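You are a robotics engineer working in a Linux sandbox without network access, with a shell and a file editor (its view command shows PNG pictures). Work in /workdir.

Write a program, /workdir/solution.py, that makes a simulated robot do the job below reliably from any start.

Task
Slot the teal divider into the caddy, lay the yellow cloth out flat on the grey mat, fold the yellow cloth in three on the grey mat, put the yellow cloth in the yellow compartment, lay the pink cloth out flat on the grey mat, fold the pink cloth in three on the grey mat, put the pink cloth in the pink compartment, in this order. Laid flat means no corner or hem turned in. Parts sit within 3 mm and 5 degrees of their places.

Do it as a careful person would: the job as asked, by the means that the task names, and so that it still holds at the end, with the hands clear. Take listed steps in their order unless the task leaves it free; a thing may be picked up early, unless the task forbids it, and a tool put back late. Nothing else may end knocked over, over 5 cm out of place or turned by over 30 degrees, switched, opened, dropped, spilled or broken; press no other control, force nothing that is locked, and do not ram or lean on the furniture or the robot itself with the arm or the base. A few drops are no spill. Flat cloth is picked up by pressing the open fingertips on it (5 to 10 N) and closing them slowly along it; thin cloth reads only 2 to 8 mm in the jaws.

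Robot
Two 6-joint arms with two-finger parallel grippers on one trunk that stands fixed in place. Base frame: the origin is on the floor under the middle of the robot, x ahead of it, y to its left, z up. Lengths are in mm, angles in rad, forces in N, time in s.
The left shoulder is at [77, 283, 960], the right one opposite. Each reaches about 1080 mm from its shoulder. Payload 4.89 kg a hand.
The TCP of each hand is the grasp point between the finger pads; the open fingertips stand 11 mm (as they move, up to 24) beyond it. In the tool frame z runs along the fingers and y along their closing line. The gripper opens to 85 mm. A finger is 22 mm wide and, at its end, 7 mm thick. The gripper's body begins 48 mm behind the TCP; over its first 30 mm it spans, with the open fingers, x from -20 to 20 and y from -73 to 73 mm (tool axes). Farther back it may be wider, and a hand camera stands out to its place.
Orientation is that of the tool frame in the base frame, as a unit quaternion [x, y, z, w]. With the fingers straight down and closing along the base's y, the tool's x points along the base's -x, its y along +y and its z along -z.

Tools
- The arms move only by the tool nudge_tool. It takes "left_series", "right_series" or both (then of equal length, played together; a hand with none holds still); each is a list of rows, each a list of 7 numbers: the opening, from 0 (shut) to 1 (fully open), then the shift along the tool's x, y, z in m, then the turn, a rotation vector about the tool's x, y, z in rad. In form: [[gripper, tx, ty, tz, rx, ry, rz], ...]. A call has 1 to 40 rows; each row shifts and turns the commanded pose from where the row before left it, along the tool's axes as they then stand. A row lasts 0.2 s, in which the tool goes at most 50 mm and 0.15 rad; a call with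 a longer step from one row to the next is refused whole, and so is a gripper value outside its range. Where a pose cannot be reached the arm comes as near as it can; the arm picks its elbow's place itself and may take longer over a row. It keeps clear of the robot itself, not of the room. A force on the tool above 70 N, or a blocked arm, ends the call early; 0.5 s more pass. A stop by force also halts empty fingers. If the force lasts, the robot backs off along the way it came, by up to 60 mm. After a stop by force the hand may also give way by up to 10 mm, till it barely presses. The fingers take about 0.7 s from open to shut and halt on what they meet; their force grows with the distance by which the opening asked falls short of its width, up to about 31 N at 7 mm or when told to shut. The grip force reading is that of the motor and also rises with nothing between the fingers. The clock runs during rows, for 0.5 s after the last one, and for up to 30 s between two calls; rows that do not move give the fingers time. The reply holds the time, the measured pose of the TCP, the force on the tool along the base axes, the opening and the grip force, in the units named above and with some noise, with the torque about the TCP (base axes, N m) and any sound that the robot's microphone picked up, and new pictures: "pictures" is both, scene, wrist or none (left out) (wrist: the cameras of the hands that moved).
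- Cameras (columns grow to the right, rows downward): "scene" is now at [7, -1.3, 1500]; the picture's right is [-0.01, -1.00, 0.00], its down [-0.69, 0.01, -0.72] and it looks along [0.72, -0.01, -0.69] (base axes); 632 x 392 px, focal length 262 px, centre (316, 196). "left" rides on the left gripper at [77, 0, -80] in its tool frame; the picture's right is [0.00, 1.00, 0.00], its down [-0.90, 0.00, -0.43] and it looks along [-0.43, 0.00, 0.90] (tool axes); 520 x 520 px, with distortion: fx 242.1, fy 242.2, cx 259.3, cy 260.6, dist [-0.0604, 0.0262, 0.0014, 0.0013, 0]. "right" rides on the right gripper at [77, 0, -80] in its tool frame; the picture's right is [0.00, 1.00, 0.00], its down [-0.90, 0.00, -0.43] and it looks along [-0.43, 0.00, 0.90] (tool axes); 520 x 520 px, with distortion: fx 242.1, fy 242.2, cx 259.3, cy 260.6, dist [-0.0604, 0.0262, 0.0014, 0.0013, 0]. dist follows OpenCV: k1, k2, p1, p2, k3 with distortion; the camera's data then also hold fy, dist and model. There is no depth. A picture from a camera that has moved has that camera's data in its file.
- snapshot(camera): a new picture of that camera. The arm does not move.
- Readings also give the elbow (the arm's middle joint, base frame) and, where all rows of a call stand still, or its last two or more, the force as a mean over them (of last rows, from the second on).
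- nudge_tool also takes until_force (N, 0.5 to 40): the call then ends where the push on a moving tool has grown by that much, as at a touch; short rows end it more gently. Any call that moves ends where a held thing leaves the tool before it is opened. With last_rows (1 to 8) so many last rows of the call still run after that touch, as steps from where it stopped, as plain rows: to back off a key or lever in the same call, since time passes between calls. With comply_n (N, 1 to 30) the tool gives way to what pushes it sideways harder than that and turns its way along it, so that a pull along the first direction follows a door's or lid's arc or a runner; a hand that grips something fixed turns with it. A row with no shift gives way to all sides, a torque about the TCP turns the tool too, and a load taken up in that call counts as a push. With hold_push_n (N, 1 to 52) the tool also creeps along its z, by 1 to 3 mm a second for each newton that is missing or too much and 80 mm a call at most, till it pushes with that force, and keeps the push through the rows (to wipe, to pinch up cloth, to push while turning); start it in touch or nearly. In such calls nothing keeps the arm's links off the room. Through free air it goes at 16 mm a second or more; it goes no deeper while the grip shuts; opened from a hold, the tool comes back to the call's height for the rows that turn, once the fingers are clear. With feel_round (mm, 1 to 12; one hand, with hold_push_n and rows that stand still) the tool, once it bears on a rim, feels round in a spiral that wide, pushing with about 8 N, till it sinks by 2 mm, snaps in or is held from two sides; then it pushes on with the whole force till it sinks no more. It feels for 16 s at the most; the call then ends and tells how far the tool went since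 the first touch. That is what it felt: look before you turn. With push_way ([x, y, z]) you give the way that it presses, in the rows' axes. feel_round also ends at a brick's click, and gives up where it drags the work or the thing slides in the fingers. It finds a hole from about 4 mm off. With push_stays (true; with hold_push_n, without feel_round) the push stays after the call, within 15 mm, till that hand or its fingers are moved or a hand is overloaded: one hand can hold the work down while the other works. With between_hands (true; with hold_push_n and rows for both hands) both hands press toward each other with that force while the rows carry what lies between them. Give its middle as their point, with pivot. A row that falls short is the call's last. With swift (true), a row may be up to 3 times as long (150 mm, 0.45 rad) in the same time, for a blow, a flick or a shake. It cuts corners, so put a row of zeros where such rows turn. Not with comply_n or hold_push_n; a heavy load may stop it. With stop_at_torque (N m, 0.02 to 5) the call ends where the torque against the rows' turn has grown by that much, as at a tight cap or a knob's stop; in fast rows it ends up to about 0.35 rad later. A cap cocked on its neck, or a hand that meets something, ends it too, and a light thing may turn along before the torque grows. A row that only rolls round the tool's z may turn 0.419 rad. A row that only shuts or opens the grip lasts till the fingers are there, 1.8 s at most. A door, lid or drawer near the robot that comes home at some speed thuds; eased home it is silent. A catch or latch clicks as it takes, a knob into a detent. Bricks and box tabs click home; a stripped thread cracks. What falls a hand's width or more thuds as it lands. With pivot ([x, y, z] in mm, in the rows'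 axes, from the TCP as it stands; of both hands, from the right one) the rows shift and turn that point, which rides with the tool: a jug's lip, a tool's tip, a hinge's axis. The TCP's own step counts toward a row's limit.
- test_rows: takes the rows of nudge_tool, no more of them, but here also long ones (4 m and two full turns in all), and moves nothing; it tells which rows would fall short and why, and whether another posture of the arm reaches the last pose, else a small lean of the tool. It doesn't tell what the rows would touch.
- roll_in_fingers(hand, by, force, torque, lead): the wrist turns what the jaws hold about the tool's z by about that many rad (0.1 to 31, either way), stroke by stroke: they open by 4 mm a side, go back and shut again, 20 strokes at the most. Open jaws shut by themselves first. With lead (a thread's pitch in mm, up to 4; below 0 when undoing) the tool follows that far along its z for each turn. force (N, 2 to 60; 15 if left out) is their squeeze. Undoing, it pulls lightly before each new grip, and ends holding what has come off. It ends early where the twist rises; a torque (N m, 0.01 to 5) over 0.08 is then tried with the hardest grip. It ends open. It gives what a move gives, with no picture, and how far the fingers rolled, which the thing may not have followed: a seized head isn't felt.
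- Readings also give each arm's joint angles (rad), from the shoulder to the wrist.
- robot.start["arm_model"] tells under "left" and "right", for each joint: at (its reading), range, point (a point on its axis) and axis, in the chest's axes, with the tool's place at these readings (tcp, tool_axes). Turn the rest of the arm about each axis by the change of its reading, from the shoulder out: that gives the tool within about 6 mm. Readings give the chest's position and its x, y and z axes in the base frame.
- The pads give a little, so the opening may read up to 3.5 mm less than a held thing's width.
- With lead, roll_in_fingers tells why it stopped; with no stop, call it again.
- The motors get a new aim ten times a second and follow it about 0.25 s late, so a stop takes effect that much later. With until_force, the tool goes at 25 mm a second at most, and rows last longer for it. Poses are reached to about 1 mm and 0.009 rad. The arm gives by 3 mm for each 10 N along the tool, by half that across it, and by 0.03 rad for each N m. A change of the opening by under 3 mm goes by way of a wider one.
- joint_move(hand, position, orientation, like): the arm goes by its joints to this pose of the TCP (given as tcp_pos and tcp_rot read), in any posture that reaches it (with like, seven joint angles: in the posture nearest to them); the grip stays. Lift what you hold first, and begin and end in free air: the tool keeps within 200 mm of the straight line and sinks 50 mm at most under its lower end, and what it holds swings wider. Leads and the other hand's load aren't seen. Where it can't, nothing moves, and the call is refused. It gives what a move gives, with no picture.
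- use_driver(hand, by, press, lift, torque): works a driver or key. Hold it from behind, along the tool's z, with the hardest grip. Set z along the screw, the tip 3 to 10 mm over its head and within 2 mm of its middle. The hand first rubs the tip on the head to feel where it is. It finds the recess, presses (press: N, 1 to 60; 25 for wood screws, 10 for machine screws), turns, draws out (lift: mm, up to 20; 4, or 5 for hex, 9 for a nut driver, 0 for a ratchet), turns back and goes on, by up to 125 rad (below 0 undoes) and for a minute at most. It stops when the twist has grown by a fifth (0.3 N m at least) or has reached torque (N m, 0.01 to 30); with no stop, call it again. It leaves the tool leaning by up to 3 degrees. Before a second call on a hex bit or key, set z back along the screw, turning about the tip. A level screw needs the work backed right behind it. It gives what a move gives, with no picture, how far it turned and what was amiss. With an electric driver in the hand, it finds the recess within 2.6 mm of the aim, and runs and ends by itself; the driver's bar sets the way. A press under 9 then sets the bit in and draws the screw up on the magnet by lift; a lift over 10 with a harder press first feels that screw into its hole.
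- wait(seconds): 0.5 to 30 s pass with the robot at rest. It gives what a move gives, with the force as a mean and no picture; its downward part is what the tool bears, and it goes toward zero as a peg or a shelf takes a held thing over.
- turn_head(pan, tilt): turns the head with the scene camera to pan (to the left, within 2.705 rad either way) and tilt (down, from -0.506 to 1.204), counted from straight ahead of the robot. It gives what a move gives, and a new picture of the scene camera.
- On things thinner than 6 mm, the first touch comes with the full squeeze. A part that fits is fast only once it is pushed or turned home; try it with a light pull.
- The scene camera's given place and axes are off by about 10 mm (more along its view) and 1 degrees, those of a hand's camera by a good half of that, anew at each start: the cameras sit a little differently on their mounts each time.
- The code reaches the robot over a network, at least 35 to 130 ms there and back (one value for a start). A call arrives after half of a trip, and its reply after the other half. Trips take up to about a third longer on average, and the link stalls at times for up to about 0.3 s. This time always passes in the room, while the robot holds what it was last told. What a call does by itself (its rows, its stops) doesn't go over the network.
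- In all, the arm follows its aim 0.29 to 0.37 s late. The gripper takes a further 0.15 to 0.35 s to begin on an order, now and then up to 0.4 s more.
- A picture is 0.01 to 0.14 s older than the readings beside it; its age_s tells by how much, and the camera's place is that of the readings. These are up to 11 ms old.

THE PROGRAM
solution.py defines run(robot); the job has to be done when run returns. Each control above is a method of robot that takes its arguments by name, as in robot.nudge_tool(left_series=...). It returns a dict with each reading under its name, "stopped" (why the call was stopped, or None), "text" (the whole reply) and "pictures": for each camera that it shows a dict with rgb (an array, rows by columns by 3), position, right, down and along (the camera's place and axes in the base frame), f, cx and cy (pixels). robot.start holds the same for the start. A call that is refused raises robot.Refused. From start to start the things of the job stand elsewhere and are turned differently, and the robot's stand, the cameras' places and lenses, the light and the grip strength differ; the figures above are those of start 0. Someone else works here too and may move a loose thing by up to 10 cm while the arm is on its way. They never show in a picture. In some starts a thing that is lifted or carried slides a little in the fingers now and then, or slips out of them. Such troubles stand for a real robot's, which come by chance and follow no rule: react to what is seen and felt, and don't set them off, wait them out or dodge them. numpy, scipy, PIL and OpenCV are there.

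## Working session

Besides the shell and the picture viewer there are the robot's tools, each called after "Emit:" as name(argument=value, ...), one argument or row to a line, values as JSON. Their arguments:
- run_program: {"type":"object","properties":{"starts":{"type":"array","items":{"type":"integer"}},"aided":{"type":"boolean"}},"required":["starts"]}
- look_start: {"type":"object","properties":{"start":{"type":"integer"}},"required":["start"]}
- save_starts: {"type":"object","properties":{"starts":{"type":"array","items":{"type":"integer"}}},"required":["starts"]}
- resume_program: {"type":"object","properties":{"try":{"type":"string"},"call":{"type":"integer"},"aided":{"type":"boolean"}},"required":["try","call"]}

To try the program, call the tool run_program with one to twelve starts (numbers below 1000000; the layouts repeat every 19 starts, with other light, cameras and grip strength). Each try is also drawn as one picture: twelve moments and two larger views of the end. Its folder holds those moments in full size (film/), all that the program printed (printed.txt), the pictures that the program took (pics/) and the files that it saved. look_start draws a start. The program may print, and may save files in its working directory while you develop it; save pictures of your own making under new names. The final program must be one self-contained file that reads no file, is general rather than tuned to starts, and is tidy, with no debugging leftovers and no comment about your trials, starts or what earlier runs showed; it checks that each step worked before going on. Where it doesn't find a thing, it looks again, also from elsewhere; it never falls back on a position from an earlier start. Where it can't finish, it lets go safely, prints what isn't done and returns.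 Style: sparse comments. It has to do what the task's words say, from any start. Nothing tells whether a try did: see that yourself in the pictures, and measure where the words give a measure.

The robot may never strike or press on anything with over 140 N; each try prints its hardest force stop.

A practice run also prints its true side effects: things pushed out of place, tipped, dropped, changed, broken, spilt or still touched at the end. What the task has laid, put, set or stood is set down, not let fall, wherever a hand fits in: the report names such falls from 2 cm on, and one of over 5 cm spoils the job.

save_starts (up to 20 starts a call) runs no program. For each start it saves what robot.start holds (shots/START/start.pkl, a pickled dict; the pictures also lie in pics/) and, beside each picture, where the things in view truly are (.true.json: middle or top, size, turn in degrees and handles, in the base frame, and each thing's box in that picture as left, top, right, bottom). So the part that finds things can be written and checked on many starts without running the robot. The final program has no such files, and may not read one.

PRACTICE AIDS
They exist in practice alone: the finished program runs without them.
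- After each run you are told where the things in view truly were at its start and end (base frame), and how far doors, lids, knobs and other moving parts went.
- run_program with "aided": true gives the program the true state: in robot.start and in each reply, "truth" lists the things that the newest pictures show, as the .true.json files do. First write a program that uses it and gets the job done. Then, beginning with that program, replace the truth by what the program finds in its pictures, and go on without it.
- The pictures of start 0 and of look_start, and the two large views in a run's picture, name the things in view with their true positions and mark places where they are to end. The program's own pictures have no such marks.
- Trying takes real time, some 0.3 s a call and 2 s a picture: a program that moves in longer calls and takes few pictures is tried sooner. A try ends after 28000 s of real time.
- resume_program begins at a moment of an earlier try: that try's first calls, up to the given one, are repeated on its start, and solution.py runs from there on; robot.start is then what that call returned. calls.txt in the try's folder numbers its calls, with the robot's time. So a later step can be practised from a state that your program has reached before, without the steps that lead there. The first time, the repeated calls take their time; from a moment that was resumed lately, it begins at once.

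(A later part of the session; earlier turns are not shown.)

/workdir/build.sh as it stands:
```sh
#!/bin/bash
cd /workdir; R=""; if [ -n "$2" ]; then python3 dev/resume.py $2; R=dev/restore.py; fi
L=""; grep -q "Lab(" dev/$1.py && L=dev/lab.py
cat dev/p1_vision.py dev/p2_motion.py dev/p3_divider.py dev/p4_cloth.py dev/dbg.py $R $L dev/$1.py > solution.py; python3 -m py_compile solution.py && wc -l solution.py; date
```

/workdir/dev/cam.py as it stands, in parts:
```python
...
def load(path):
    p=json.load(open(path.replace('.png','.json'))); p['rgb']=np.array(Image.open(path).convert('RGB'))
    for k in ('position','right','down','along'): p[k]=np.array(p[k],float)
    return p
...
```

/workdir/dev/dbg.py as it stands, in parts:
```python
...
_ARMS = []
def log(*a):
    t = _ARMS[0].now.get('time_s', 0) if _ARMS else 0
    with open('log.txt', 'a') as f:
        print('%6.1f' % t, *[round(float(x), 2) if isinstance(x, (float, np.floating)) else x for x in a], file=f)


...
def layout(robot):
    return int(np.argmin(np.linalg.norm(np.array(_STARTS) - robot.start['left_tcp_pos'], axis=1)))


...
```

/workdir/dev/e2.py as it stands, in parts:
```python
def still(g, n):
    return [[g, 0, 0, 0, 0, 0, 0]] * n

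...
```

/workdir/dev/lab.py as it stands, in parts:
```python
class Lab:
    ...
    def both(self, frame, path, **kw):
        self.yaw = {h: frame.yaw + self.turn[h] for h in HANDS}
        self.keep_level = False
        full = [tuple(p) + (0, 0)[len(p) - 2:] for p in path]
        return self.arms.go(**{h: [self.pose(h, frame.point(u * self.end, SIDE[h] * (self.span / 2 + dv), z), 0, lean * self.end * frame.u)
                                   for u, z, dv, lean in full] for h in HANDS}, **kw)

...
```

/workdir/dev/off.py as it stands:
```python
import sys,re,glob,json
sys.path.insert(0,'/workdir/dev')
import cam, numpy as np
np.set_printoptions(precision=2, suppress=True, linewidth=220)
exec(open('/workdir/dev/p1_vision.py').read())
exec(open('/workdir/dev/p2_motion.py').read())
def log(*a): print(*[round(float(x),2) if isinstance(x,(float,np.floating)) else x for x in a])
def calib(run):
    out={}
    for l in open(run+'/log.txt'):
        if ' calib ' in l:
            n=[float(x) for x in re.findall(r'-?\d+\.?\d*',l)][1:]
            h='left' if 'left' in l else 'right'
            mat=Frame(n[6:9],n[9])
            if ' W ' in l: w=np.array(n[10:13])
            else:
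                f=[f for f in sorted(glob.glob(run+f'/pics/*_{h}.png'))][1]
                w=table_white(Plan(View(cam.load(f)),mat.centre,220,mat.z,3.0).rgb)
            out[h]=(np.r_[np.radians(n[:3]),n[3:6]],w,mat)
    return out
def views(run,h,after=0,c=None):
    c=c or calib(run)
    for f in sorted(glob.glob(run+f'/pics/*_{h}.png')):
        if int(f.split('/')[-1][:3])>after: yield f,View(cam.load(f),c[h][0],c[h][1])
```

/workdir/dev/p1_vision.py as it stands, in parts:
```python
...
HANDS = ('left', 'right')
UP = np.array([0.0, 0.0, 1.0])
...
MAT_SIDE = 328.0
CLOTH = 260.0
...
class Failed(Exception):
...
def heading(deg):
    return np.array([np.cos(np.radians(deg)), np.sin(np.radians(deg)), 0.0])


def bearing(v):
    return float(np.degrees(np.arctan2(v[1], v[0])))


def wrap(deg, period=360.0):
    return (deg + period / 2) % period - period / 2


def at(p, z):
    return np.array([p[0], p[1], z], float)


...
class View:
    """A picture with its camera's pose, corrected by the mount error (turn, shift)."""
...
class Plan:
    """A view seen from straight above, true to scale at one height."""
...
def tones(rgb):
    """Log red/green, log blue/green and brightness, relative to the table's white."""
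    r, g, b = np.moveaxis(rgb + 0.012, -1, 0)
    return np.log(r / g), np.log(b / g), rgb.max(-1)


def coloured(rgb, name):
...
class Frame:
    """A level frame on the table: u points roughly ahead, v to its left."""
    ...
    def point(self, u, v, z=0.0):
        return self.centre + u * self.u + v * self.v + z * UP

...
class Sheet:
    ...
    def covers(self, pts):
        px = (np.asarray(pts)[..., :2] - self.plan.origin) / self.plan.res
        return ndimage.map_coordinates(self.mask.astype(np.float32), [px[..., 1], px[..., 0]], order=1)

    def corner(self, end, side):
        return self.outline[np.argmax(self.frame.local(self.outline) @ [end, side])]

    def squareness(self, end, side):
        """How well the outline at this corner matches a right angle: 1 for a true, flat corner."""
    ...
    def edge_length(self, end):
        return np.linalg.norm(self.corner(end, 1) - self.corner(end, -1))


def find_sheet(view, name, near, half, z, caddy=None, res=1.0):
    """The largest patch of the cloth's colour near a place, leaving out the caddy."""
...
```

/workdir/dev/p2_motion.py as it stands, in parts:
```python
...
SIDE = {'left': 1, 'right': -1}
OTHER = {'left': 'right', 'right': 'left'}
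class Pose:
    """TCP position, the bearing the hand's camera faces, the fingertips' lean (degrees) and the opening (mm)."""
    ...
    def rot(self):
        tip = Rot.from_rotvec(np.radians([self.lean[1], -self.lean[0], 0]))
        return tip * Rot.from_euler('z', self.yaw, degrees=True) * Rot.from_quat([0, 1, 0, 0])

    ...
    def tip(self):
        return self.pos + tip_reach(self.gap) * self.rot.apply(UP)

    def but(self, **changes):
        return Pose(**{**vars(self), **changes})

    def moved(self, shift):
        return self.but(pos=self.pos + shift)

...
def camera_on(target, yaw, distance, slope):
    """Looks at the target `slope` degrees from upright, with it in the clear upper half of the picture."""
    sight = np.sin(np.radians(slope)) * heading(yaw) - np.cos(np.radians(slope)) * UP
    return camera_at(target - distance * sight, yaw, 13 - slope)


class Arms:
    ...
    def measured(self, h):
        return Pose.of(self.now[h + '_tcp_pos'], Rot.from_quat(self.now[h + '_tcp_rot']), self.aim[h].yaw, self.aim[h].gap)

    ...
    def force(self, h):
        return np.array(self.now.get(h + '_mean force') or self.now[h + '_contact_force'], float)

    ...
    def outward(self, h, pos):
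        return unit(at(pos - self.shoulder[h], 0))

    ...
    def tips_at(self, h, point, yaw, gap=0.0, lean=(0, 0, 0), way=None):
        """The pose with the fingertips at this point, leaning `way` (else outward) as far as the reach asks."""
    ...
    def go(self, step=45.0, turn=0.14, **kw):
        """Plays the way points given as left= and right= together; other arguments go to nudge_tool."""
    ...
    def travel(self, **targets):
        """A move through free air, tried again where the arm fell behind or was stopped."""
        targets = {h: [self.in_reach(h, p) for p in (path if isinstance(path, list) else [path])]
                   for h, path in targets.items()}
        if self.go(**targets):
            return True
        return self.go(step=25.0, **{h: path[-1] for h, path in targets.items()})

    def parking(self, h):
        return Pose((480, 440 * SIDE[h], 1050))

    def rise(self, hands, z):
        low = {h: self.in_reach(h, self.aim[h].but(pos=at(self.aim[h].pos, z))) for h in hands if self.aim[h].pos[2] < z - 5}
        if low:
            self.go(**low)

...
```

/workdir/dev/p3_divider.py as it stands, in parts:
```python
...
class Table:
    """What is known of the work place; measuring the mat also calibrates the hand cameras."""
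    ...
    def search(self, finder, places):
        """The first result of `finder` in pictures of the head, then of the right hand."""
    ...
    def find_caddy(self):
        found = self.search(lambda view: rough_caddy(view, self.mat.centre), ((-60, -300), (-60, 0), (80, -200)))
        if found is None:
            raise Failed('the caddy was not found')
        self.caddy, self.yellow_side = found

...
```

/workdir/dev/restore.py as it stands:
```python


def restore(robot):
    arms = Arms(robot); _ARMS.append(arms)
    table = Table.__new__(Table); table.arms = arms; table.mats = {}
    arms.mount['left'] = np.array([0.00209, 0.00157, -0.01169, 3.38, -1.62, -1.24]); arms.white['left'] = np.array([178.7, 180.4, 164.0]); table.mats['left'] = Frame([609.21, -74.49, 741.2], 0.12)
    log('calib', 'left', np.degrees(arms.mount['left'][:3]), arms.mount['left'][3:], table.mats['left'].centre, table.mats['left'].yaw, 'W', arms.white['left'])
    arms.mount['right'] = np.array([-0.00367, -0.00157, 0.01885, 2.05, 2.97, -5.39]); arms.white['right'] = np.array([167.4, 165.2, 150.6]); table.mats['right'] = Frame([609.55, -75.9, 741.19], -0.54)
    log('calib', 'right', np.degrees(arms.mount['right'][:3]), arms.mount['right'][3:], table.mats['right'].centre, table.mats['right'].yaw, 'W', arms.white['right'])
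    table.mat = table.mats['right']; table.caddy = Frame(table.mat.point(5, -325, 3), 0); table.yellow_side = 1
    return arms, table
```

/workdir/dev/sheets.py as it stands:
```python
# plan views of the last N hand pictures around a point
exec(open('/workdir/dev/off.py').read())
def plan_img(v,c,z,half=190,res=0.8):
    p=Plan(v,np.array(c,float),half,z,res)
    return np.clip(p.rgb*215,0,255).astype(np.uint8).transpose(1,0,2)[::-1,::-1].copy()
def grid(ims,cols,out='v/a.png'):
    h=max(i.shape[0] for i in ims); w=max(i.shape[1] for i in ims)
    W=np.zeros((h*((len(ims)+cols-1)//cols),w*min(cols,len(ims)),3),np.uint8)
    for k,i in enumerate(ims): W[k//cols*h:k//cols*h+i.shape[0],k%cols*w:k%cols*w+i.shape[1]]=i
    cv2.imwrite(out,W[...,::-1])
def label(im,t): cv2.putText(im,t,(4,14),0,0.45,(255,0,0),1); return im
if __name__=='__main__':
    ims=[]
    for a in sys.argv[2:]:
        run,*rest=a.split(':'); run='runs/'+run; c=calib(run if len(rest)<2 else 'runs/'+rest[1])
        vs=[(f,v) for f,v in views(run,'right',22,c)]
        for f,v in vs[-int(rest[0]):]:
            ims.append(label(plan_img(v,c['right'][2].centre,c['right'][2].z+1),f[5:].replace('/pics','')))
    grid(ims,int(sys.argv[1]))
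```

```bash
cd /workdir; ls runs/012_start4/pics runs/012_start0/pics | tr '\n' ' '; cat runs/012_start4/log.txt | cut -c1-200
```

```text
runs/012_start0/pics: 000_left.json 000_left.png 000_right.json 000_right.png 000_scene.json 000_scene.png 002_scene.json 002_scene.png 003_scene.json 003_scene.png 005_left.json 005_left.png 008_left.json 008_left.png 010_left.json 010_left.png 013_left.json 013_left.png 017_right.json 017_right.png 019_right.json 019_right.png 022_right.json 022_right.png 024_right.json 024_right.png 027_scene.json 027_scene.png 028_scene.json 028_scene.png 029_scene.json 029_scene.png 030_scene.json 030_scene.png 032_left.json 032_left.png 045_left.json 045_left.png 058_left.json 058_left.png  runs/012_start4/pics: 000_left.json 000_left.png 000_right.json 000_right.png 000_scene.json 000_scene.png 002_scene.json 002_scene.png 003_scene.json 003_scene.png 005_left.json 005_left.png 008_left.json 008_left.png 010_left.json 010_left.png 013_left.json 013_left.png 017_right.json 017_right.png 019_right.json 019_right.png 022_right.json 022_right.png 024_right.json 024_right.png 027_scene.json 027_scene.png 028_scene.json 028_scene.png 029_scene.json 029_scene.png 030_scene.json 030_scene.png 032_left.json 032_left.png 046_scene.json 046_scene.png 055_right.json 055_right.png 068_scene.json 068_scene.png 077_right.json 077_right.png   17.4 calib left [ 0.12  0.09 -0.67] [ 3.38 -1.62 -1.24] [609.21 -74.49 741.2 ] 0.12
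  34.8 calib right [-0.21 -0.09  1.08] [ 2.05  2.97 -5.39] [609.55 -75.9  741.19] -0.54
  43.4 sheet yellow [560.88 256.71 751.19] 1.4 [192.24 187.12] 171.16 [  0.82   0.85 173.29   0.95   0.91 184.53]
  43.4 take left [631.01 351.29 751.19] 0 -85.65 [0. 0. 0.]
  43.4 take right [645.01 167.29 751.19] 0 94.35 [0. 0. 0.]
  52.3 pressed [(array([-0.31,  0.61,  1.71]), array([-0.39,  0.2 ,  4.51])), (array([0.66, 0.06, 2.01]), array([-0.36, -0.42,  4.22]))]
  62.6 pinched [2.1, 2.4]
  71.8    stopped: stopped in row 12 (right hand): the force on the tool changed by as much as was asked; the commanded pose now lies on the row's line, as far along as the tool got
  71.8 span 187.88 [array([ 0.1,  0. , -0.4]), array([0.6, 0.6, 0.4])]
  77.8 laid [(array([697.23,  17.9 , 745.  ]), array([-0.11, -1.72,  0.83])), (array([ 696.1, -171.4,  750. ]), array([-0.39,  0.7 ,  2.65]))]
  86.2 sheet yellow [603.15 -92.11 742.19] -0.81 [236.5  260.58] 238.21 [  0.96   0.98 255.07   0.73   0.79 234.48]
  86.2 take left [499.55  38.1  742.19] 0 -91.35 [0. 0. 0.]
  86.2 take right [ 493.55 -216.9   742.19] 0 88.65 [0. 0. 0.]
  94.6 pressed [(array([-0.11,  0.81,  0.21]), array([-0.79,  0.93,  4.46])), (array([ 0.76, -0.51,  0.01]), array([-0.33, -0.4 ,  3.45]))]
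 104.5 pinched [2.0, 2.4]
 111.2    stopped: stopped in row 4 (right hand): the force on the tool changed by as much as was asked; the commanded pose now lies on the row's line, as far along as the tool got
 111.2 span 230.44 [array([ 0.5, -1.7,  0.1]), array([ 0.3,  1.1, -0.6])]
 117.1 laid [(array([515.87,  39.7 , 752.2 ]), array([ 0.43, -0.63,  3.46])), (array([ 515.1 , -189.73,  751.6 ]), array([0.26, 1.57, 2.54]))]
 125.4 sheet yellow [614.76 -76.2  742.19] -0.26 [235.61 264.65] 241.4 [  0.95   0.94 261.02   0.92   0.95 250.13]
```

```bash
cd /workdir; cat > /tmp/c.py <<'E'
exec(open('/workdir/dev/sheets.py').read().split("if __name__")[0])
ims=[]
for run,c0 in (('runs/012_start4',(640,258)),('runs/012_start0',(780,311))):
    c=calib(run)
    f,v=[(f,v) for f,v in views(run,'left',30,c)][0]
    ims.append(plan_img(v,c0,746,np.array([220,130]),0.4))
grid(ims,2)
E
python3 /tmp/c.py
```

```text
(no output)
```

View /workdir/v/a.png

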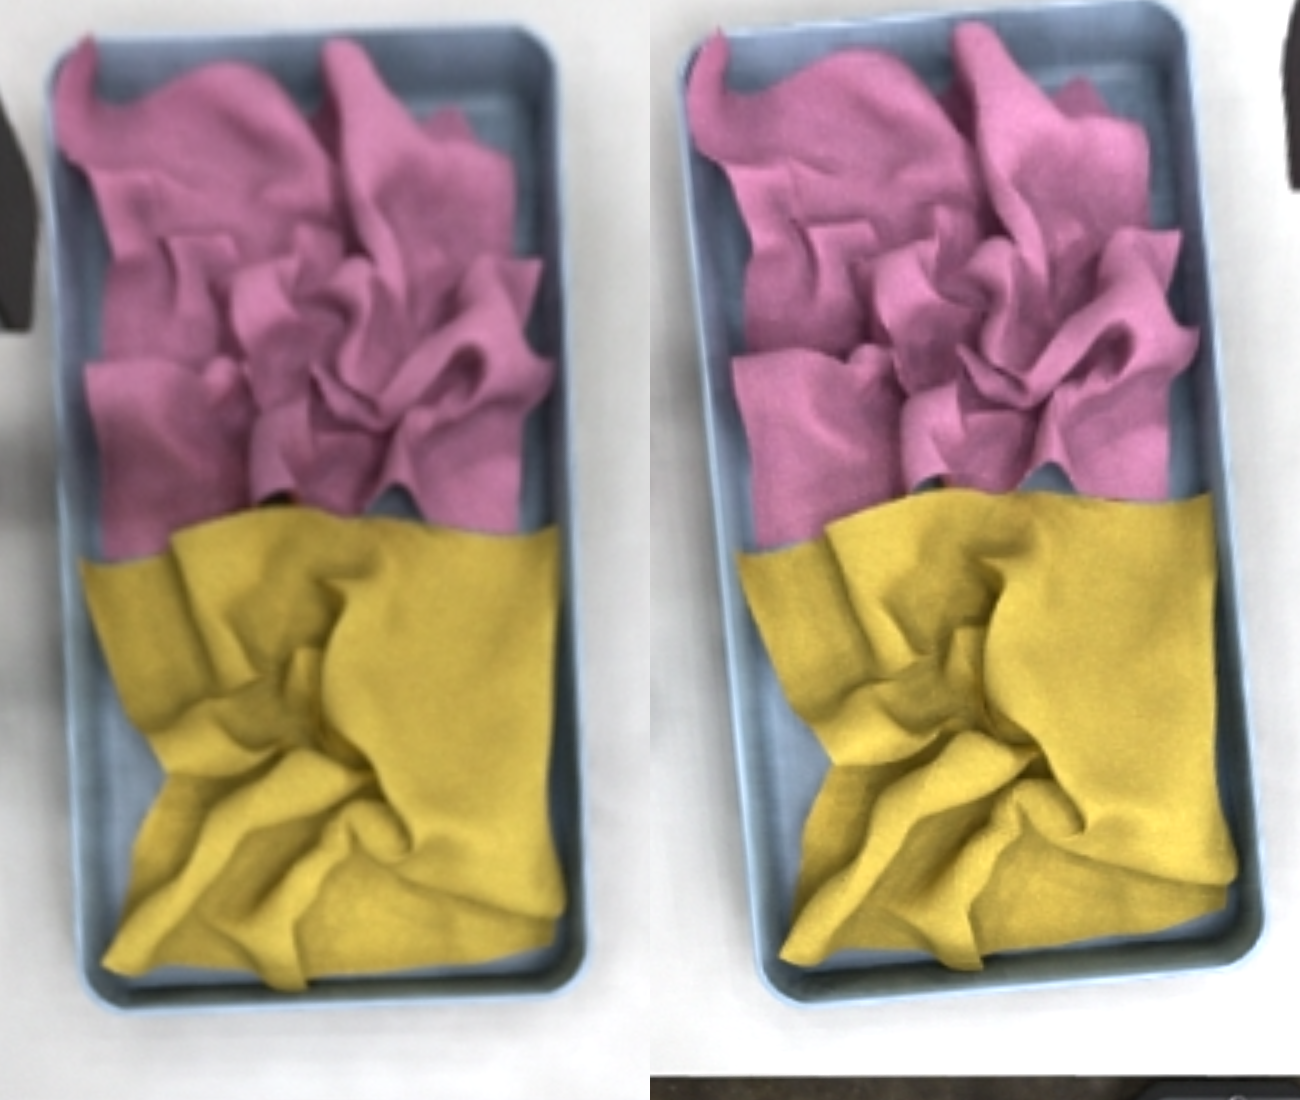

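```bash
cd /workdir; cat > /tmp/r.py <<'E'
exec(open('/workdir/dev/caps.py').read().split("if __name__")[0])
for s in range(19):
    T_=json.load(open(glob.glob(f'shots/{s}/pics/*scene.true.json')[0]))
    T_=T_ if isinstance(T_,list) else T_['things']
    tub=[t for t in T_ if t['name']=='wash tub'][0]
    if s==0: print(tub)
    f=Frame(at(tub['centre'],744),wrap(tub.get('turn_deg',tub.get('turn',0)),180))
    out=[]
    for u,v in ((-38,-68),(36,-58)):
        p=f.point(u,v); o=[]
        for turn in (0,15,30,45):
            yaw=f.yaw+90-turn
            o.append(int(np.linalg.norm(arms.tips_at('right',p,yaw,32,way=heading(yaw)).lean)))
        out.append(o)
    print(s,f.centre[:2],round(f.yaw),out)
E
python3 /tmp/r.py
```

```text
{'name': 'wash tub', 'centre': [792.0, 311.0, 757.0], 'size': [190.0, 360.0, 35.0], 'yaw': -85.0, 'tilt': 0, 'foot_top_z': [740.0, 775.0], 'box': [204, 161, 264, 229]}
0 [792. 311.] 0 [[16, 14, 12, 12], [52, 34, 28, 27]]
1 [685. 230.] 0 [[0, 0, 0, 0], [0, 0, 0, 0]]
2 [798. 194.] 0 [[0, 0, 0, 0], [16, 12, 10, 10]]
3 [797. 307.] 0 [[16, 14, 12, 12], [60, 34, 30, 27]]
4 [644. 258.] 0 [[0, 0, 0, 0], [0, 0, 0, 0]]
5 [696. 342.] 0 [[2, 2, 2, 2], [20, 16, 14, 13]]
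6 [748. 296.] 0 [[2, 2, 2, 2], [24, 18, 16, 16]]
7 [827. 280.] 0 [[20, 16, 14, 12], [60, 38, 32, 30]]
8 [726. 243.] 0 [[0, 0, 0, 0], [6, 4, 4, 4]]
9 [750. 277.] 0 [[0, 0, 0, 0], [20, 16, 14, 13]]
10 [762. 319.] 0 [[10, 8, 8, 8], [36, 26, 24, 22]]
11 [703. 317.] 0 [[0, 0, 0, 0], [16, 14, 12, 12]]
12 [774. 375.] 0 [[28, 22, 20, 20], [60, 49, 40, 38]]
13 [734. 298.] 0 [[0, 0, 0, 0], [20, 16, 14, 13]]
14 [722. 210.] 0 [[0, 0, 0, 0], [0, 0, 0, 0]]
15 [688. 382.] 0 [[10, 8, 8, 8], [28, 24, 20, 20]]
16 [704. 250.] 0 [[0, 0, 0, 0], [2, 2, 2, 2]]
17 [791. 314.] 0 [[16, 14, 12, 12], [54, 34, 30, 27]]
18 [779. 207.] 0 [[0, 0, 0, 0], [14, 10, 8, 8]]
```

```bash
cd /workdir; cp dev/p4_cloth.py dev/old_p4.py; cat > dev/p4_cloth.py <<'E'


# ---------------------------------------------------------------- the cloths

class Pincher:
    """Pinches, carries, lays down and draws cloth with one hand or both."""
    HELD = 0.8  # least opening that counts as cloth in the jaws

    def __init__(self, arms):
        self.arms = arms

    def pose(self, h, point, yaw, gap):
        """Keeps the closing line level; to reach far, the hand leans about that line and turns a little."""
        options = []
        for turn in (0, -15, 15, -30, 30, -45, 45):
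            way = heading(yaw + turn)
            pose = self.arms.tips_at(h, point, yaw + turn, gap, way=way * np.sign(way @ self.arms.outward(h, point)))
            options.append((np.linalg.norm(pose.lean) + 0.35 * abs(turn), pose))
        return min(options, key=lambda o: o[0])[1]

    def hover(self, poses):
        arms = self.arms
        arms.rise(poses, min(p.pos[2] for p in poses.values()) + 70)
        return arms.travel(**{h: [p.moved(110 * UP), p.moved(55 * UP)] for h, p in poses.items()})

    def press(self, hands, force, rows=10):
        self.arms.go(**{h: [self.arms.aim[h]] * rows for h in hands}, hold_push_n=force)

    def touch(self, poses, force, rows=10):
        """Sets the fingertips down; False if one of them met something above the cloth."""
        arms = self.arms
        arms.go(**{h: p.moved(4 * UP) for h, p in poses.items()}, step=12, until_force=4)
        self.press(poses, force, rows)
        heights = [arms.measured(h).tip[2] - p.tip[2] for h, p in poses.items()]
        log('  touch', np.array(heights), [arms.force(h).round(1) for h in poses])
        return max(heights) < 14

    def slide_finger(self, h, way, gaps, shift=0 * UP):
        """Way points that move only the finger on the side `way`, while the other one stands still."""
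        pose = self.arms.aim[h]
        line = pose.rot.apply([0, 1, 0])
        line = line * np.sign(line @ way)
        return [pose.but(gap=g).moved(line * (g - pose.gap) / 2 + shift * (k + 1) / len(gaps) + 0.01 * k * UP)
                for k, g in enumerate(gaps)]

    def pinch(self, poses, ways, force=9, least=1.3):
        """Gathers the cloth under the fingertips from the side `ways`; a hand that misses tries further in."""
        arms, todo = self.arms, dict(poses)
        for _ in range(3):
            if not self.touch(todo, force):
                break
            arms.go(**{h: self.slide_finger(h, ways[h], [*np.arange(p.gap - 4, 0, -4), 0, 0, 0]) for h, p in todo.items()},
                    hold_push_n=force)
            arms.go(**{h: arms.aim[h].moved(10 * UP) for h in todo}, step=10)
            log('  pinched', [(h, arms.width(h)) for h in todo])
            todo = {h: p.moved(-5 * ways[h]) for h, p in todo.items() if arms.width(h) < least}
            if not todo:
                for h in poses:
                    arms.holding[h] = self.HELD
                return True
            arms.go(**{h: [p.moved(16 * UP)] * 3 for h, p in todo.items()})
        self.let_go(poses, 40)
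        return False

    def let_go(self, hands, gap):
        arms = self.arms
        for h in hands:
            arms.holding[h] = None
        arms.go(**{h: [arms.aim[h].but(gap=gap)] * 3 for h in hands})
        arms.go(**{h: arms.aim[h].moved(70 * UP) for h in hands}, step=25)

    def smooth_out(self, ways, gap, shifts):
        """Presses the pinches down, opens them toward `ways` and draws the cloth on by `shifts`."""
        arms = self.arms
        for h in ways:
            arms.holding[h] = None
        self.press(ways, 5, 6)
        arms.go(**{h: self.slide_finger(h, way, [*np.arange(5, gap, 5), gap, gap]) for h, way in ways.items()}, hold_push_n=5)
        if max(np.linalg.norm(s) for s in shifts.values()) > 1:
            arms.go(**{h: arms.aim[h].moved(s) for h, s in shifts.items()}, step=6, hold_push_n=3)
        arms.go(**{h: arms.aim[h].moved(70 * UP) for h in ways}, step=25)

    def draw(self, points, shifts, yaw):
        """Pins the cloth with shut fingertips and draws it along."""
        arms = self.arms
        poses = {h: arms.tips_at(h, p, yaw - 90 * SIDE[h]) for h, p in points.items()}
        self.hover(poses)
        if self.touch(poses, 3, 8):
            arms.go(**{h: arms.aim[h].moved(s) for h, s in shifts.items()}, step=8, hold_push_n=3)
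        arms.go(**{h: arms.aim[h].moved(70 * UP) for h in points}, step=25)


class Cloth:
    GAP = 32.0
    V = {}

    def __init__(self, table, name):
        self.table, self.arms, self.name = table, table.arms, name
        self.fingers = Pincher(self.arms)
        self.mat = table.mat
        self.place = None

    def on_mat(self, point, margin=0.0):
        return bool((abs(self.mat.local(point)) < MAT_SIDE / 2 - margin).all())

    def find(self):
        table = self.table
        sheet = table.search(lambda view: find_sheet(view, self.name, self.mat.centre, np.array([420, 650]),
                                                     self.mat.z + 10, table.caddy, 2.5), ((0, 0), (0, 250), (150, 100)))
        if sheet is None:
            raise Failed(f'the {self.name} cloth was not found')
        self.place = sheet.frame.centre

    def look(self):
        """The cloth as the nearer hand's camera sees it from above."""
        arms, mat = self.arms, self.mat
        for attempt in range(6):
            if self.place is None:
                self.find()
            h = 'left' if self.place[1] > mat.centre[1] + 90 else 'right'
            z = mat.z + (1 if self.on_mat(self.place) else 8)
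            aside = Pose(at(self.place, mat.z + 220) + [-60, -330 * SIDE[h], 0], arms.aim[OTHER[h]].yaw)
            arms.rise(HANDS, mat.z + 100)
            arms.travel(**{h: camera_on(at(self.place, z), 0, 330, 5), OTHER[h]: aside})
            sheet = find_sheet(arms.look(h), self.name, self.place, 260, z, self.table.caddy)
            if sheet is None:
                self.place = None
                continue
            centred = np.linalg.norm(at(sheet.frame.centre - self.place, 0)) < 70
            self.place = sheet.frame.centre
            if centred:
                show(self, sheet)
                return sheet
        raise Failed(f'the {self.name} cloth could not be seen')

    def unmoved(self, sheet, h):
        """Whether the outline under this hand still lies where it was seen."""
        plan = Plan(self.arms.look(h), self.arms.aim[h].tip, 60, sheet.plan.z, 2.0)
        differs = coloured(plan.rgb, self.name) != (sheet.covers(plan.grid) > 0.5)
        log('  unmoved', differs[tones(plan.rgb)[2] > 0.25].mean())
        return differs[tones(plan.rgb)[2] > 0.25].mean() < 0.3

    def is_flat(self, sheet):
        corners = [(end, side) for end in (-1, 1) for side in (-1, 1)]
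        return (np.sqrt(sheet.area) > 0.96 * CLOTH and all(sheet.squareness(*c) > 0.88 for c in corners)
                and all(self.on_mat(sheet.corner(*c), 4) for c in corners))

    def take(self, sheet, poses, ways, **options):
        """Pinches at these poses; notes the line between the hands and how they are turned against it."""
        arms = self.arms
        self.fingers.hover(poses)
        if not self.unmoved(sheet, 'right') or not self.fingers.pinch(poses, ways, **options):
            return False
        if len(poses) == 2:
            a, b = (arms.aim[h].tip for h in HANDS)
            self.line, self.span = Frame(at((a + b) / 2, self.mat.z), bearing(a - b) - 90), np.linalg.norm(at(a - b, 0))
        return True

    def carry(self, frame, end, path, **options):
        """Moves the held line through (advance, height, lean of the fingers ahead) points of a frame."""
        return self.arms.go(**{h: [self.arms.tips_at(h, frame.point(end * u, SIDE[h] * self.span / 2, z),
                                                     frame.yaw + self.turn[h], 0, lean * end * frame.u)
                                   for u, z, lean in path] for h in HANDS}, **options)

    def edge_poses(self, sheet, end, flap, aside):
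        """Pinches across the edge at its two corners, with both fingertips on the cloth."""
        corners = {h: sheet.corner(end, SIDE[h]) for h in HANDS}
        edge = Frame(corners['right'], bearing(corners['left'] - corners['right']) - 90)
        walled = not self.on_mat(sheet.frame.centre)
        poses = {}
        for h in HANDS:
            room = 0
            for more in range(0, 40, 2):
                point = corners[h] - end * (flap + self.GAP / 2 + more / 2) * edge.u - SIDE[h] * (aside + more) * edge.v
                pose = self.fingers.pose(h, at(point, self.mat.z + 2 + 2 * walled), edge.yaw - 90 * SIDE[h], self.GAP)
                pads = [point + pose.rot.apply([x, y * (self.GAP / 2 + 3), 0]) for x in (-7, 7) for y in (-1, 1)]
                room = walled * (0.55 * np.linalg.norm(pose.lean) + 0.25 * abs(wrap(pose.yaw - edge.yaw + 90, 180)))
                if sheet.covers(pads).min() > 0.5 and more >= room:
                    break
            poses[h] = pose
            log('  take', h, corners[h], more, pose.yaw, pose.lean)
        return poses, edge

    def best_end(self, sheet):
        return max((-1, 1), key=lambda e: min(sheet.squareness(e, s) for s in (-1, 1)) + sheet.edge_length(e) / 1000)

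    def lay(self, sheet, end, flap, aside, lean, back, rest=0):
        """Lifts the cloth by an edge, pulls that taut and draws the cloth out over the mat."""
        arms, mat = self.arms, self.mat
        poses, edge = self.edge_poses(sheet, end, flap, aside)
        if not self.take(sheet, poses, {h: end * edge.u for h in HANDS}):
            return
        self.turn = {h: poses[h].yaw - edge.yaw for h in HANDS}
        hang = CLOTH - flap - self.GAP
        self.carry(self.line, end, [(-10, 50, 0), (-90, hang + 50, 0)], step=35)
        self.carry(mat, end, [(-165, hang + 50, 0)], step=40)
        self.span = CLOTH
        self.carry(mat, end, [(-165, hang + 50, 0)], step=4, until_force=1.5)
        self.span = np.linalg.norm(arms.aim['left'].tip - arms.aim['right'].tip) - 4
        log('  span', self.span)
        last = CLOTH / 2 - flap - self.GAP + rest
        top = flap + (14 if back else 6)
        self.carry(mat, end, [(-165, hang + 10, 0), (-120, hang - 30, lean / 2), (-10, hang / 2, lean),
                              (last - 30, top + 12, lean), (last - 5, top, lean)], step=30)
        self.carry(mat, end, [(last - 9 - back, 9, lean * 0.7), (last - 13 - back, 6, 0)], step=8)
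        self.fingers.smooth_out({h: end * mat.u for h in HANDS}, 40,
                                {h: end * (13 + back) * mat.u + 3 * SIDE[h] * mat.v for h in HANDS})
        self.place = mat.centre

    def draw_edge(self, sheet, end, by):
        """Draws the cloth along by the two corners at this end."""
        frame = sheet.frame
        points = {h: at(sheet.corner(end, SIDE[h]) - 12 * end * frame.u - 15 * SIDE[h] * frame.v, self.mat.z + 2) for h in HANDS}
        width = sheet.edge_length(end)
        level = np.mean([self.mat.local(p)[0] for p in points.values()]) + end * by
        self.fingers.draw(points, {h: at(self.mat.point(level, SIDE[h] * (max(width, CLOTH) / 2 - 13)) - p, 0) for h, p in points.items()},
                          frame.yaw)

    def fold(self, sheet, high, lean, short):
        """Pinches the far crease and lays it on the near edge, so that the three panels lie on each other."""
        arms, fingers = self.arms, self.fingers
        poses, runs = {}, {}
        for h in HANDS:
            near, far = (sheet.corner(end, SIDE[h]) for end in (-1, 1))
            runs[h] = near - far
            point = far + runs[h] / 3 - 16 * SIDE[h] * sheet.frame.v
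            for _ in range(20):
                if sheet.covers([point + 12 * SIDE[h] * sheet.frame.v + k * sheet.frame.u for k in (-20, 20)]).min() > 0.5:
                    break
                point = point - 2 * SIDE[h] * sheet.frame.v
            poses[h] = fingers.pose(h, at(point, self.mat.z + 2), sheet.frame.yaw - 90 * SIDE[h], self.GAP)
        if not self.take(sheet, poses, {h: sheet.frame.u for h in HANDS}):
            return
        paths = {}
        for h in HANDS:
            way, start = -sheet.frame.u, at(arms.aim[h].tip, self.mat.z) + 2 * SIDE[h] * sheet.frame.v
            run = 2 * np.linalg.norm(runs[h]) / 3 - self.GAP - short
            paths[h] = [arms.tips_at(h, start + way * run * share + z * UP, poses[h].yaw, 0, -lean * tilt * way)
                        for share, z, tilt in ((0.06, 25, 0), (0.25, 0.85 * high, 0), (0.5, high, 0.2), (0.78, 0.75 * high, 0.6), (1, 7 + lean / 8, 1))]
        arms.go(**paths, step=12)
        arms.holding = {h: None for h in HANDS}
        arms.go(**{h: [arms.aim[h].but(gap=g).moved(UP * g * lean / 135) for g in (10, 20, 20, 20)] for h in HANDS})
        arms.go(**{h: [arms.aim[h].moved(way * 0.75 * lean + UP * (30 - 0.55 * lean)), arms.aim[h].moved(way * lean + 60 * UP)] for h in HANDS}, step=10)
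        self.place = sheet.frame.point(-80, 0)

    def compartment(self):
        table = self.table
        side = table.yellow_side * (1 if self.name == 'yellow' else -1)
        return Frame(table.caddy.point(0, 65 * side), table.caddy.yaw)

    def strip_end(self, sheet, side, inset):
        """The point on the folded strip's middle line at this distance from its end."""
        frame = sheet.frame
        local = frame.local(sheet.outline)
        reach = local[:, 1] * side
        near = local[abs(reach - (reach.max() - 50)) < 25, 0]
        u = (near.min() + near.max()) / 2
        v = reach[abs(local[:, 0] - u) < 12].max()
        return at(frame.point(u, side * (v - inset)), self.mat.z + 4)

    def store_one(self, sheet, gap, flap, force):
        arms, fingers, goal = self.arms, self.fingers, self.compartment()
        pose = fingers.pose('right', self.strip_end(sheet, -1, flap + gap / 2), sheet.frame.yaw, gap)
        arms.travel(left=arms.parking('left'))
        if not self.take(sheet, {'right': pose}, {'right': -sheet.frame.v}, force=force):
            return
        hang = CLOTH - flap - gap
        start, v = at(arms.aim['right'].tip, self.mat.z), sheet.frame.v
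        arms.go(right=[arms.tips_at('right', start + d * v + z * UP, pose.yaw) for d, z in ((8, 45), (60, 0.75 * hang), (hang - 40, hang + 15), (hang - 40, hang + 60))], step=25)
        arms.look('scene')
        yaw = goal.yaw + 90 + pose.yaw - sheet.frame.yaw
        arms.go(right=[arms.tips_at('right', goal.point(-120, 0, hang + 60), yaw)] * 5, step=25)
        last = CLOTH / 2 - flap - gap
        arms.go(right=[arms.tips_at('right', goal.point(u, 0, z), yaw) for u, z in
                       ((-125, hang + 5), (-100, hang - 30), (-40, 0.55 * hang), (last - 12, 35), (last - 4, 10))], step=15)
        arms.look('right')
        fingers.smooth_out({'right': goal.u}, gap, {'right': 0 * UP})

    def store_two(self, sheet, gap, flap, force):
        arms, fingers, goal = self.arms, self.fingers, self.compartment()
        poses = {h: fingers.pose(h, self.strip_end(sheet, SIDE[h], flap + gap / 2), sheet.frame.yaw, gap) for h in HANDS}
        if not self.take(sheet, poses, {h: SIDE[h] * sheet.frame.v for h in HANDS}, force=force):
            return
        turn = {h: poses[h].yaw - self.line.yaw for h in HANDS}

        def held(t, z):
            frame = Frame(self.line.centre + t * (goal.centre - self.line.centre), self.line.yaw + t * (goal.yaw + 90 - self.line.yaw))
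            return {h: arms.tips_at(h, frame.point(0, SIDE[h] * self.span / 2, z), frame.yaw + turn[h], 0,
                                    -frame.u * min(1, 2 * t) * (35 if h == 'left' else 0)) for h in HANDS}

        way = [held(0, 30), held(0, 95), *(held(t, 95) for t in np.linspace(0.2, 1, 5))]
        log('  carried', arms.go(**{h: [p[h] for p in way] for h in HANDS}, step=25), [arms.width(h) for h in HANDS], arms.aim['left'].lean)
        arms.look('scene')
        low = held(1, 10)
        low['left'] = low['left'].moved(UP * max(np.linalg.norm(low['left'].lean) - 33, 4))
        log('  lowered', arms.go(**low, step=12, until_force=4))
        arms.look('right')
        arms.holding['left'] = None
        arms.go(left=fingers.slide_finger('left', -goal.u, [10, 20, 30, 40, 40, 40]))
        arms.go(left=arms.aim['left'].moved(-120 * arms.aim['left'].rot.apply(UP) + 30 * UP), step=25)
        fingers.smooth_out({'right': goal.u}, gap, {'right': 0 * UP})
E
cat >> dev/dbg.py <<'E'


_N = [0]


def picture(plan, tag):
    _N[0] += 1
    cv2.imwrite('top%02d_%s.png' % (_N[0], tag), np.clip(plan.rgb * 215, 0, 255).astype(np.uint8).transpose(1, 0, 2)[::-1, ::-1, ::-1])


def show(cloth, sheet):
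    picture(sheet.plan, cloth.name)
    k = [(e, s) for e in (-1, 1) for s in (-1, 1)]
    log('SHEET', _N[0], cloth.mat.local(sheet.frame.centre).round(), round(sheet.frame.yaw), 'size', sheet.size.round(), 'side', round(np.sqrt(sheet.area)),
        'sq', np.array([sheet.squareness(*c) for c in k]), 'ends', np.array([sheet.edge_length(e) for e in (-1, 1)]).round(),
        'top', [t.get('top_z', 0) - 743 for t in getattr(cloth.arms, 'truth', []) if t['name'] == cloth.name + ' cloth'])


def _look(self, camera):
    reply = self.robot.snapshot(camera=camera)
    self.truth = reply.get('truth') or []
    return View(reply['pictures'][camera], self.mount[camera], self.white[camera])


Arms.look = _look


def in_caddy(cloth):
    arms, goal = cloth.arms, cloth.compartment()
    arms.rise(HANDS, goal.z + 110)
    arms.travel(left=arms.parking('left'))
    arms.travel(right=camera_on(goal.centre, 0, 330, 5))
    picture(Plan(arms.look('right'), goal.centre, 260, goal.z + 5), 'caddy')
    log('CADDY', [(goal.local(t['corners']).round().astype(int).tolist(), t['top_z'] - 743) for t in arms.truth if t['name'] == cloth.name + ' cloth'])
E
cat > dev/e14.py <<'E'

def run(robot):
    arms = Arms(robot); _ARMS.append(arms)
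    Y, P = 'yellow', 'pink'
    V = {0: (Y, 0, 'P', (60, 45, 6), 1, 60), 12: (Y, 20, (14, 45, 20), (60, 45, 6), 2, 60), 7: (Y, 20, 'P', (45, 45, 6), 2, 50),
         1: (Y, 0, (20, 0, 25), (60, 0, 6), 1, 50), 5: (Y, 20, (14, 0, 20), (60, 30, 6), 1, 60), 8: (Y, 20, 'P', (70, 45, 6), 2, 60),
         4: (P, 0, 'P', (60, 45, 6), 1, 50), 6: (P, 20, (20, 45, 20), (60, 30, 6), 2, 60), 14: (P, 20, 'P', (45, 45, 6), 1, 60),
         2: (P, 20, (14, 45, 20), (60, 45, 6), 2, 50), 16: (P, 0, (10, 30, 15), (60, 0, 6), 2, 60), 13: (P, 20, (14, 20, 20), (70, 45, 6), 1, 70)}
    name, back, second, fold, hands, gap = V[layout(robot)]
    log('VARIANT', V[layout(robot)])
    table = Table(arms)
    table.find_caddy()
    cloth = Cloth(table, name)
    sheet = cloth.look()
    end = cloth.best_end(sheet)
    cloth.lay(sheet, end, 20, 22, 45, back, 20 if second == 'P' else 0)
    sheet = cloth.look()
    if second == 'P':
        cloth.draw_edge(sheet, -end, 45)
        sheet = cloth.look()
        cloth.draw_edge(sheet, end, 25)
    else:
        cloth.lay(sheet, -end, second[0], 14, *second[1:])
    sheet = cloth.look()
    cloth.fold(sheet, *fold)
    sheet = cloth.look()
    (cloth.store_one if hands == 1 else cloth.store_two)(sheet, gap, 10, 13)
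    in_caddy(cloth)
E
./build.sh e14
cat > dev/tops.py <<'E'
import sys,glob,cv2,numpy as np
# tops.py RUN scale [first last] [starts...]: one row of top views a start
run,sc=sys.argv[1],float(sys.argv[2]); a,b=int(sys.argv[3]),int(sys.argv[4]); only=sys.argv[5:]
rows=[]
for d in sorted(glob.glob(f'runs/{run}_start*'),key=lambda s:int(s.split('start')[1])):
    if only and d.split('start')[1] not in only: continue
    r=[]
    for f in sorted(glob.glob(d+'/top*.png'))[a-1:b]:
        im=cv2.imread(f); c=im.shape[0]//2; im=cv2.resize(im[c-185:c+185,c-185:c+185],None,fx=sc,fy=sc,interpolation=cv2.INTER_AREA if sc<1 else cv2.INTER_CUBIC)
        cv2.putText(im,d.split('start')[1]+':'+f.split('top')[1][:2],(2,12),0,0.45,(0,0,255),1); r.append(im)
    rows.append(r)
h=max(i.shape[0] for r in rows for i in r); n=max(map(len,rows)); per=max(1,int(1700/(h*n)))
W=np.zeros((h*((len(rows)+per-1)//per),h*n*min(per,len(rows)),3),np.uint8)
for k,r in enumerate(rows):
    for j,i in enumerate(r): W[k//per*h:k//per*h+i.shape[0],((k%per)*n+j)*h:((k%per)*n+j)*h+i.shape[1]]=i
cv2.imwrite('v/a.png',W)
E
```

```text
1236 solution.py
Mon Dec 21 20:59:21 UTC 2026
```

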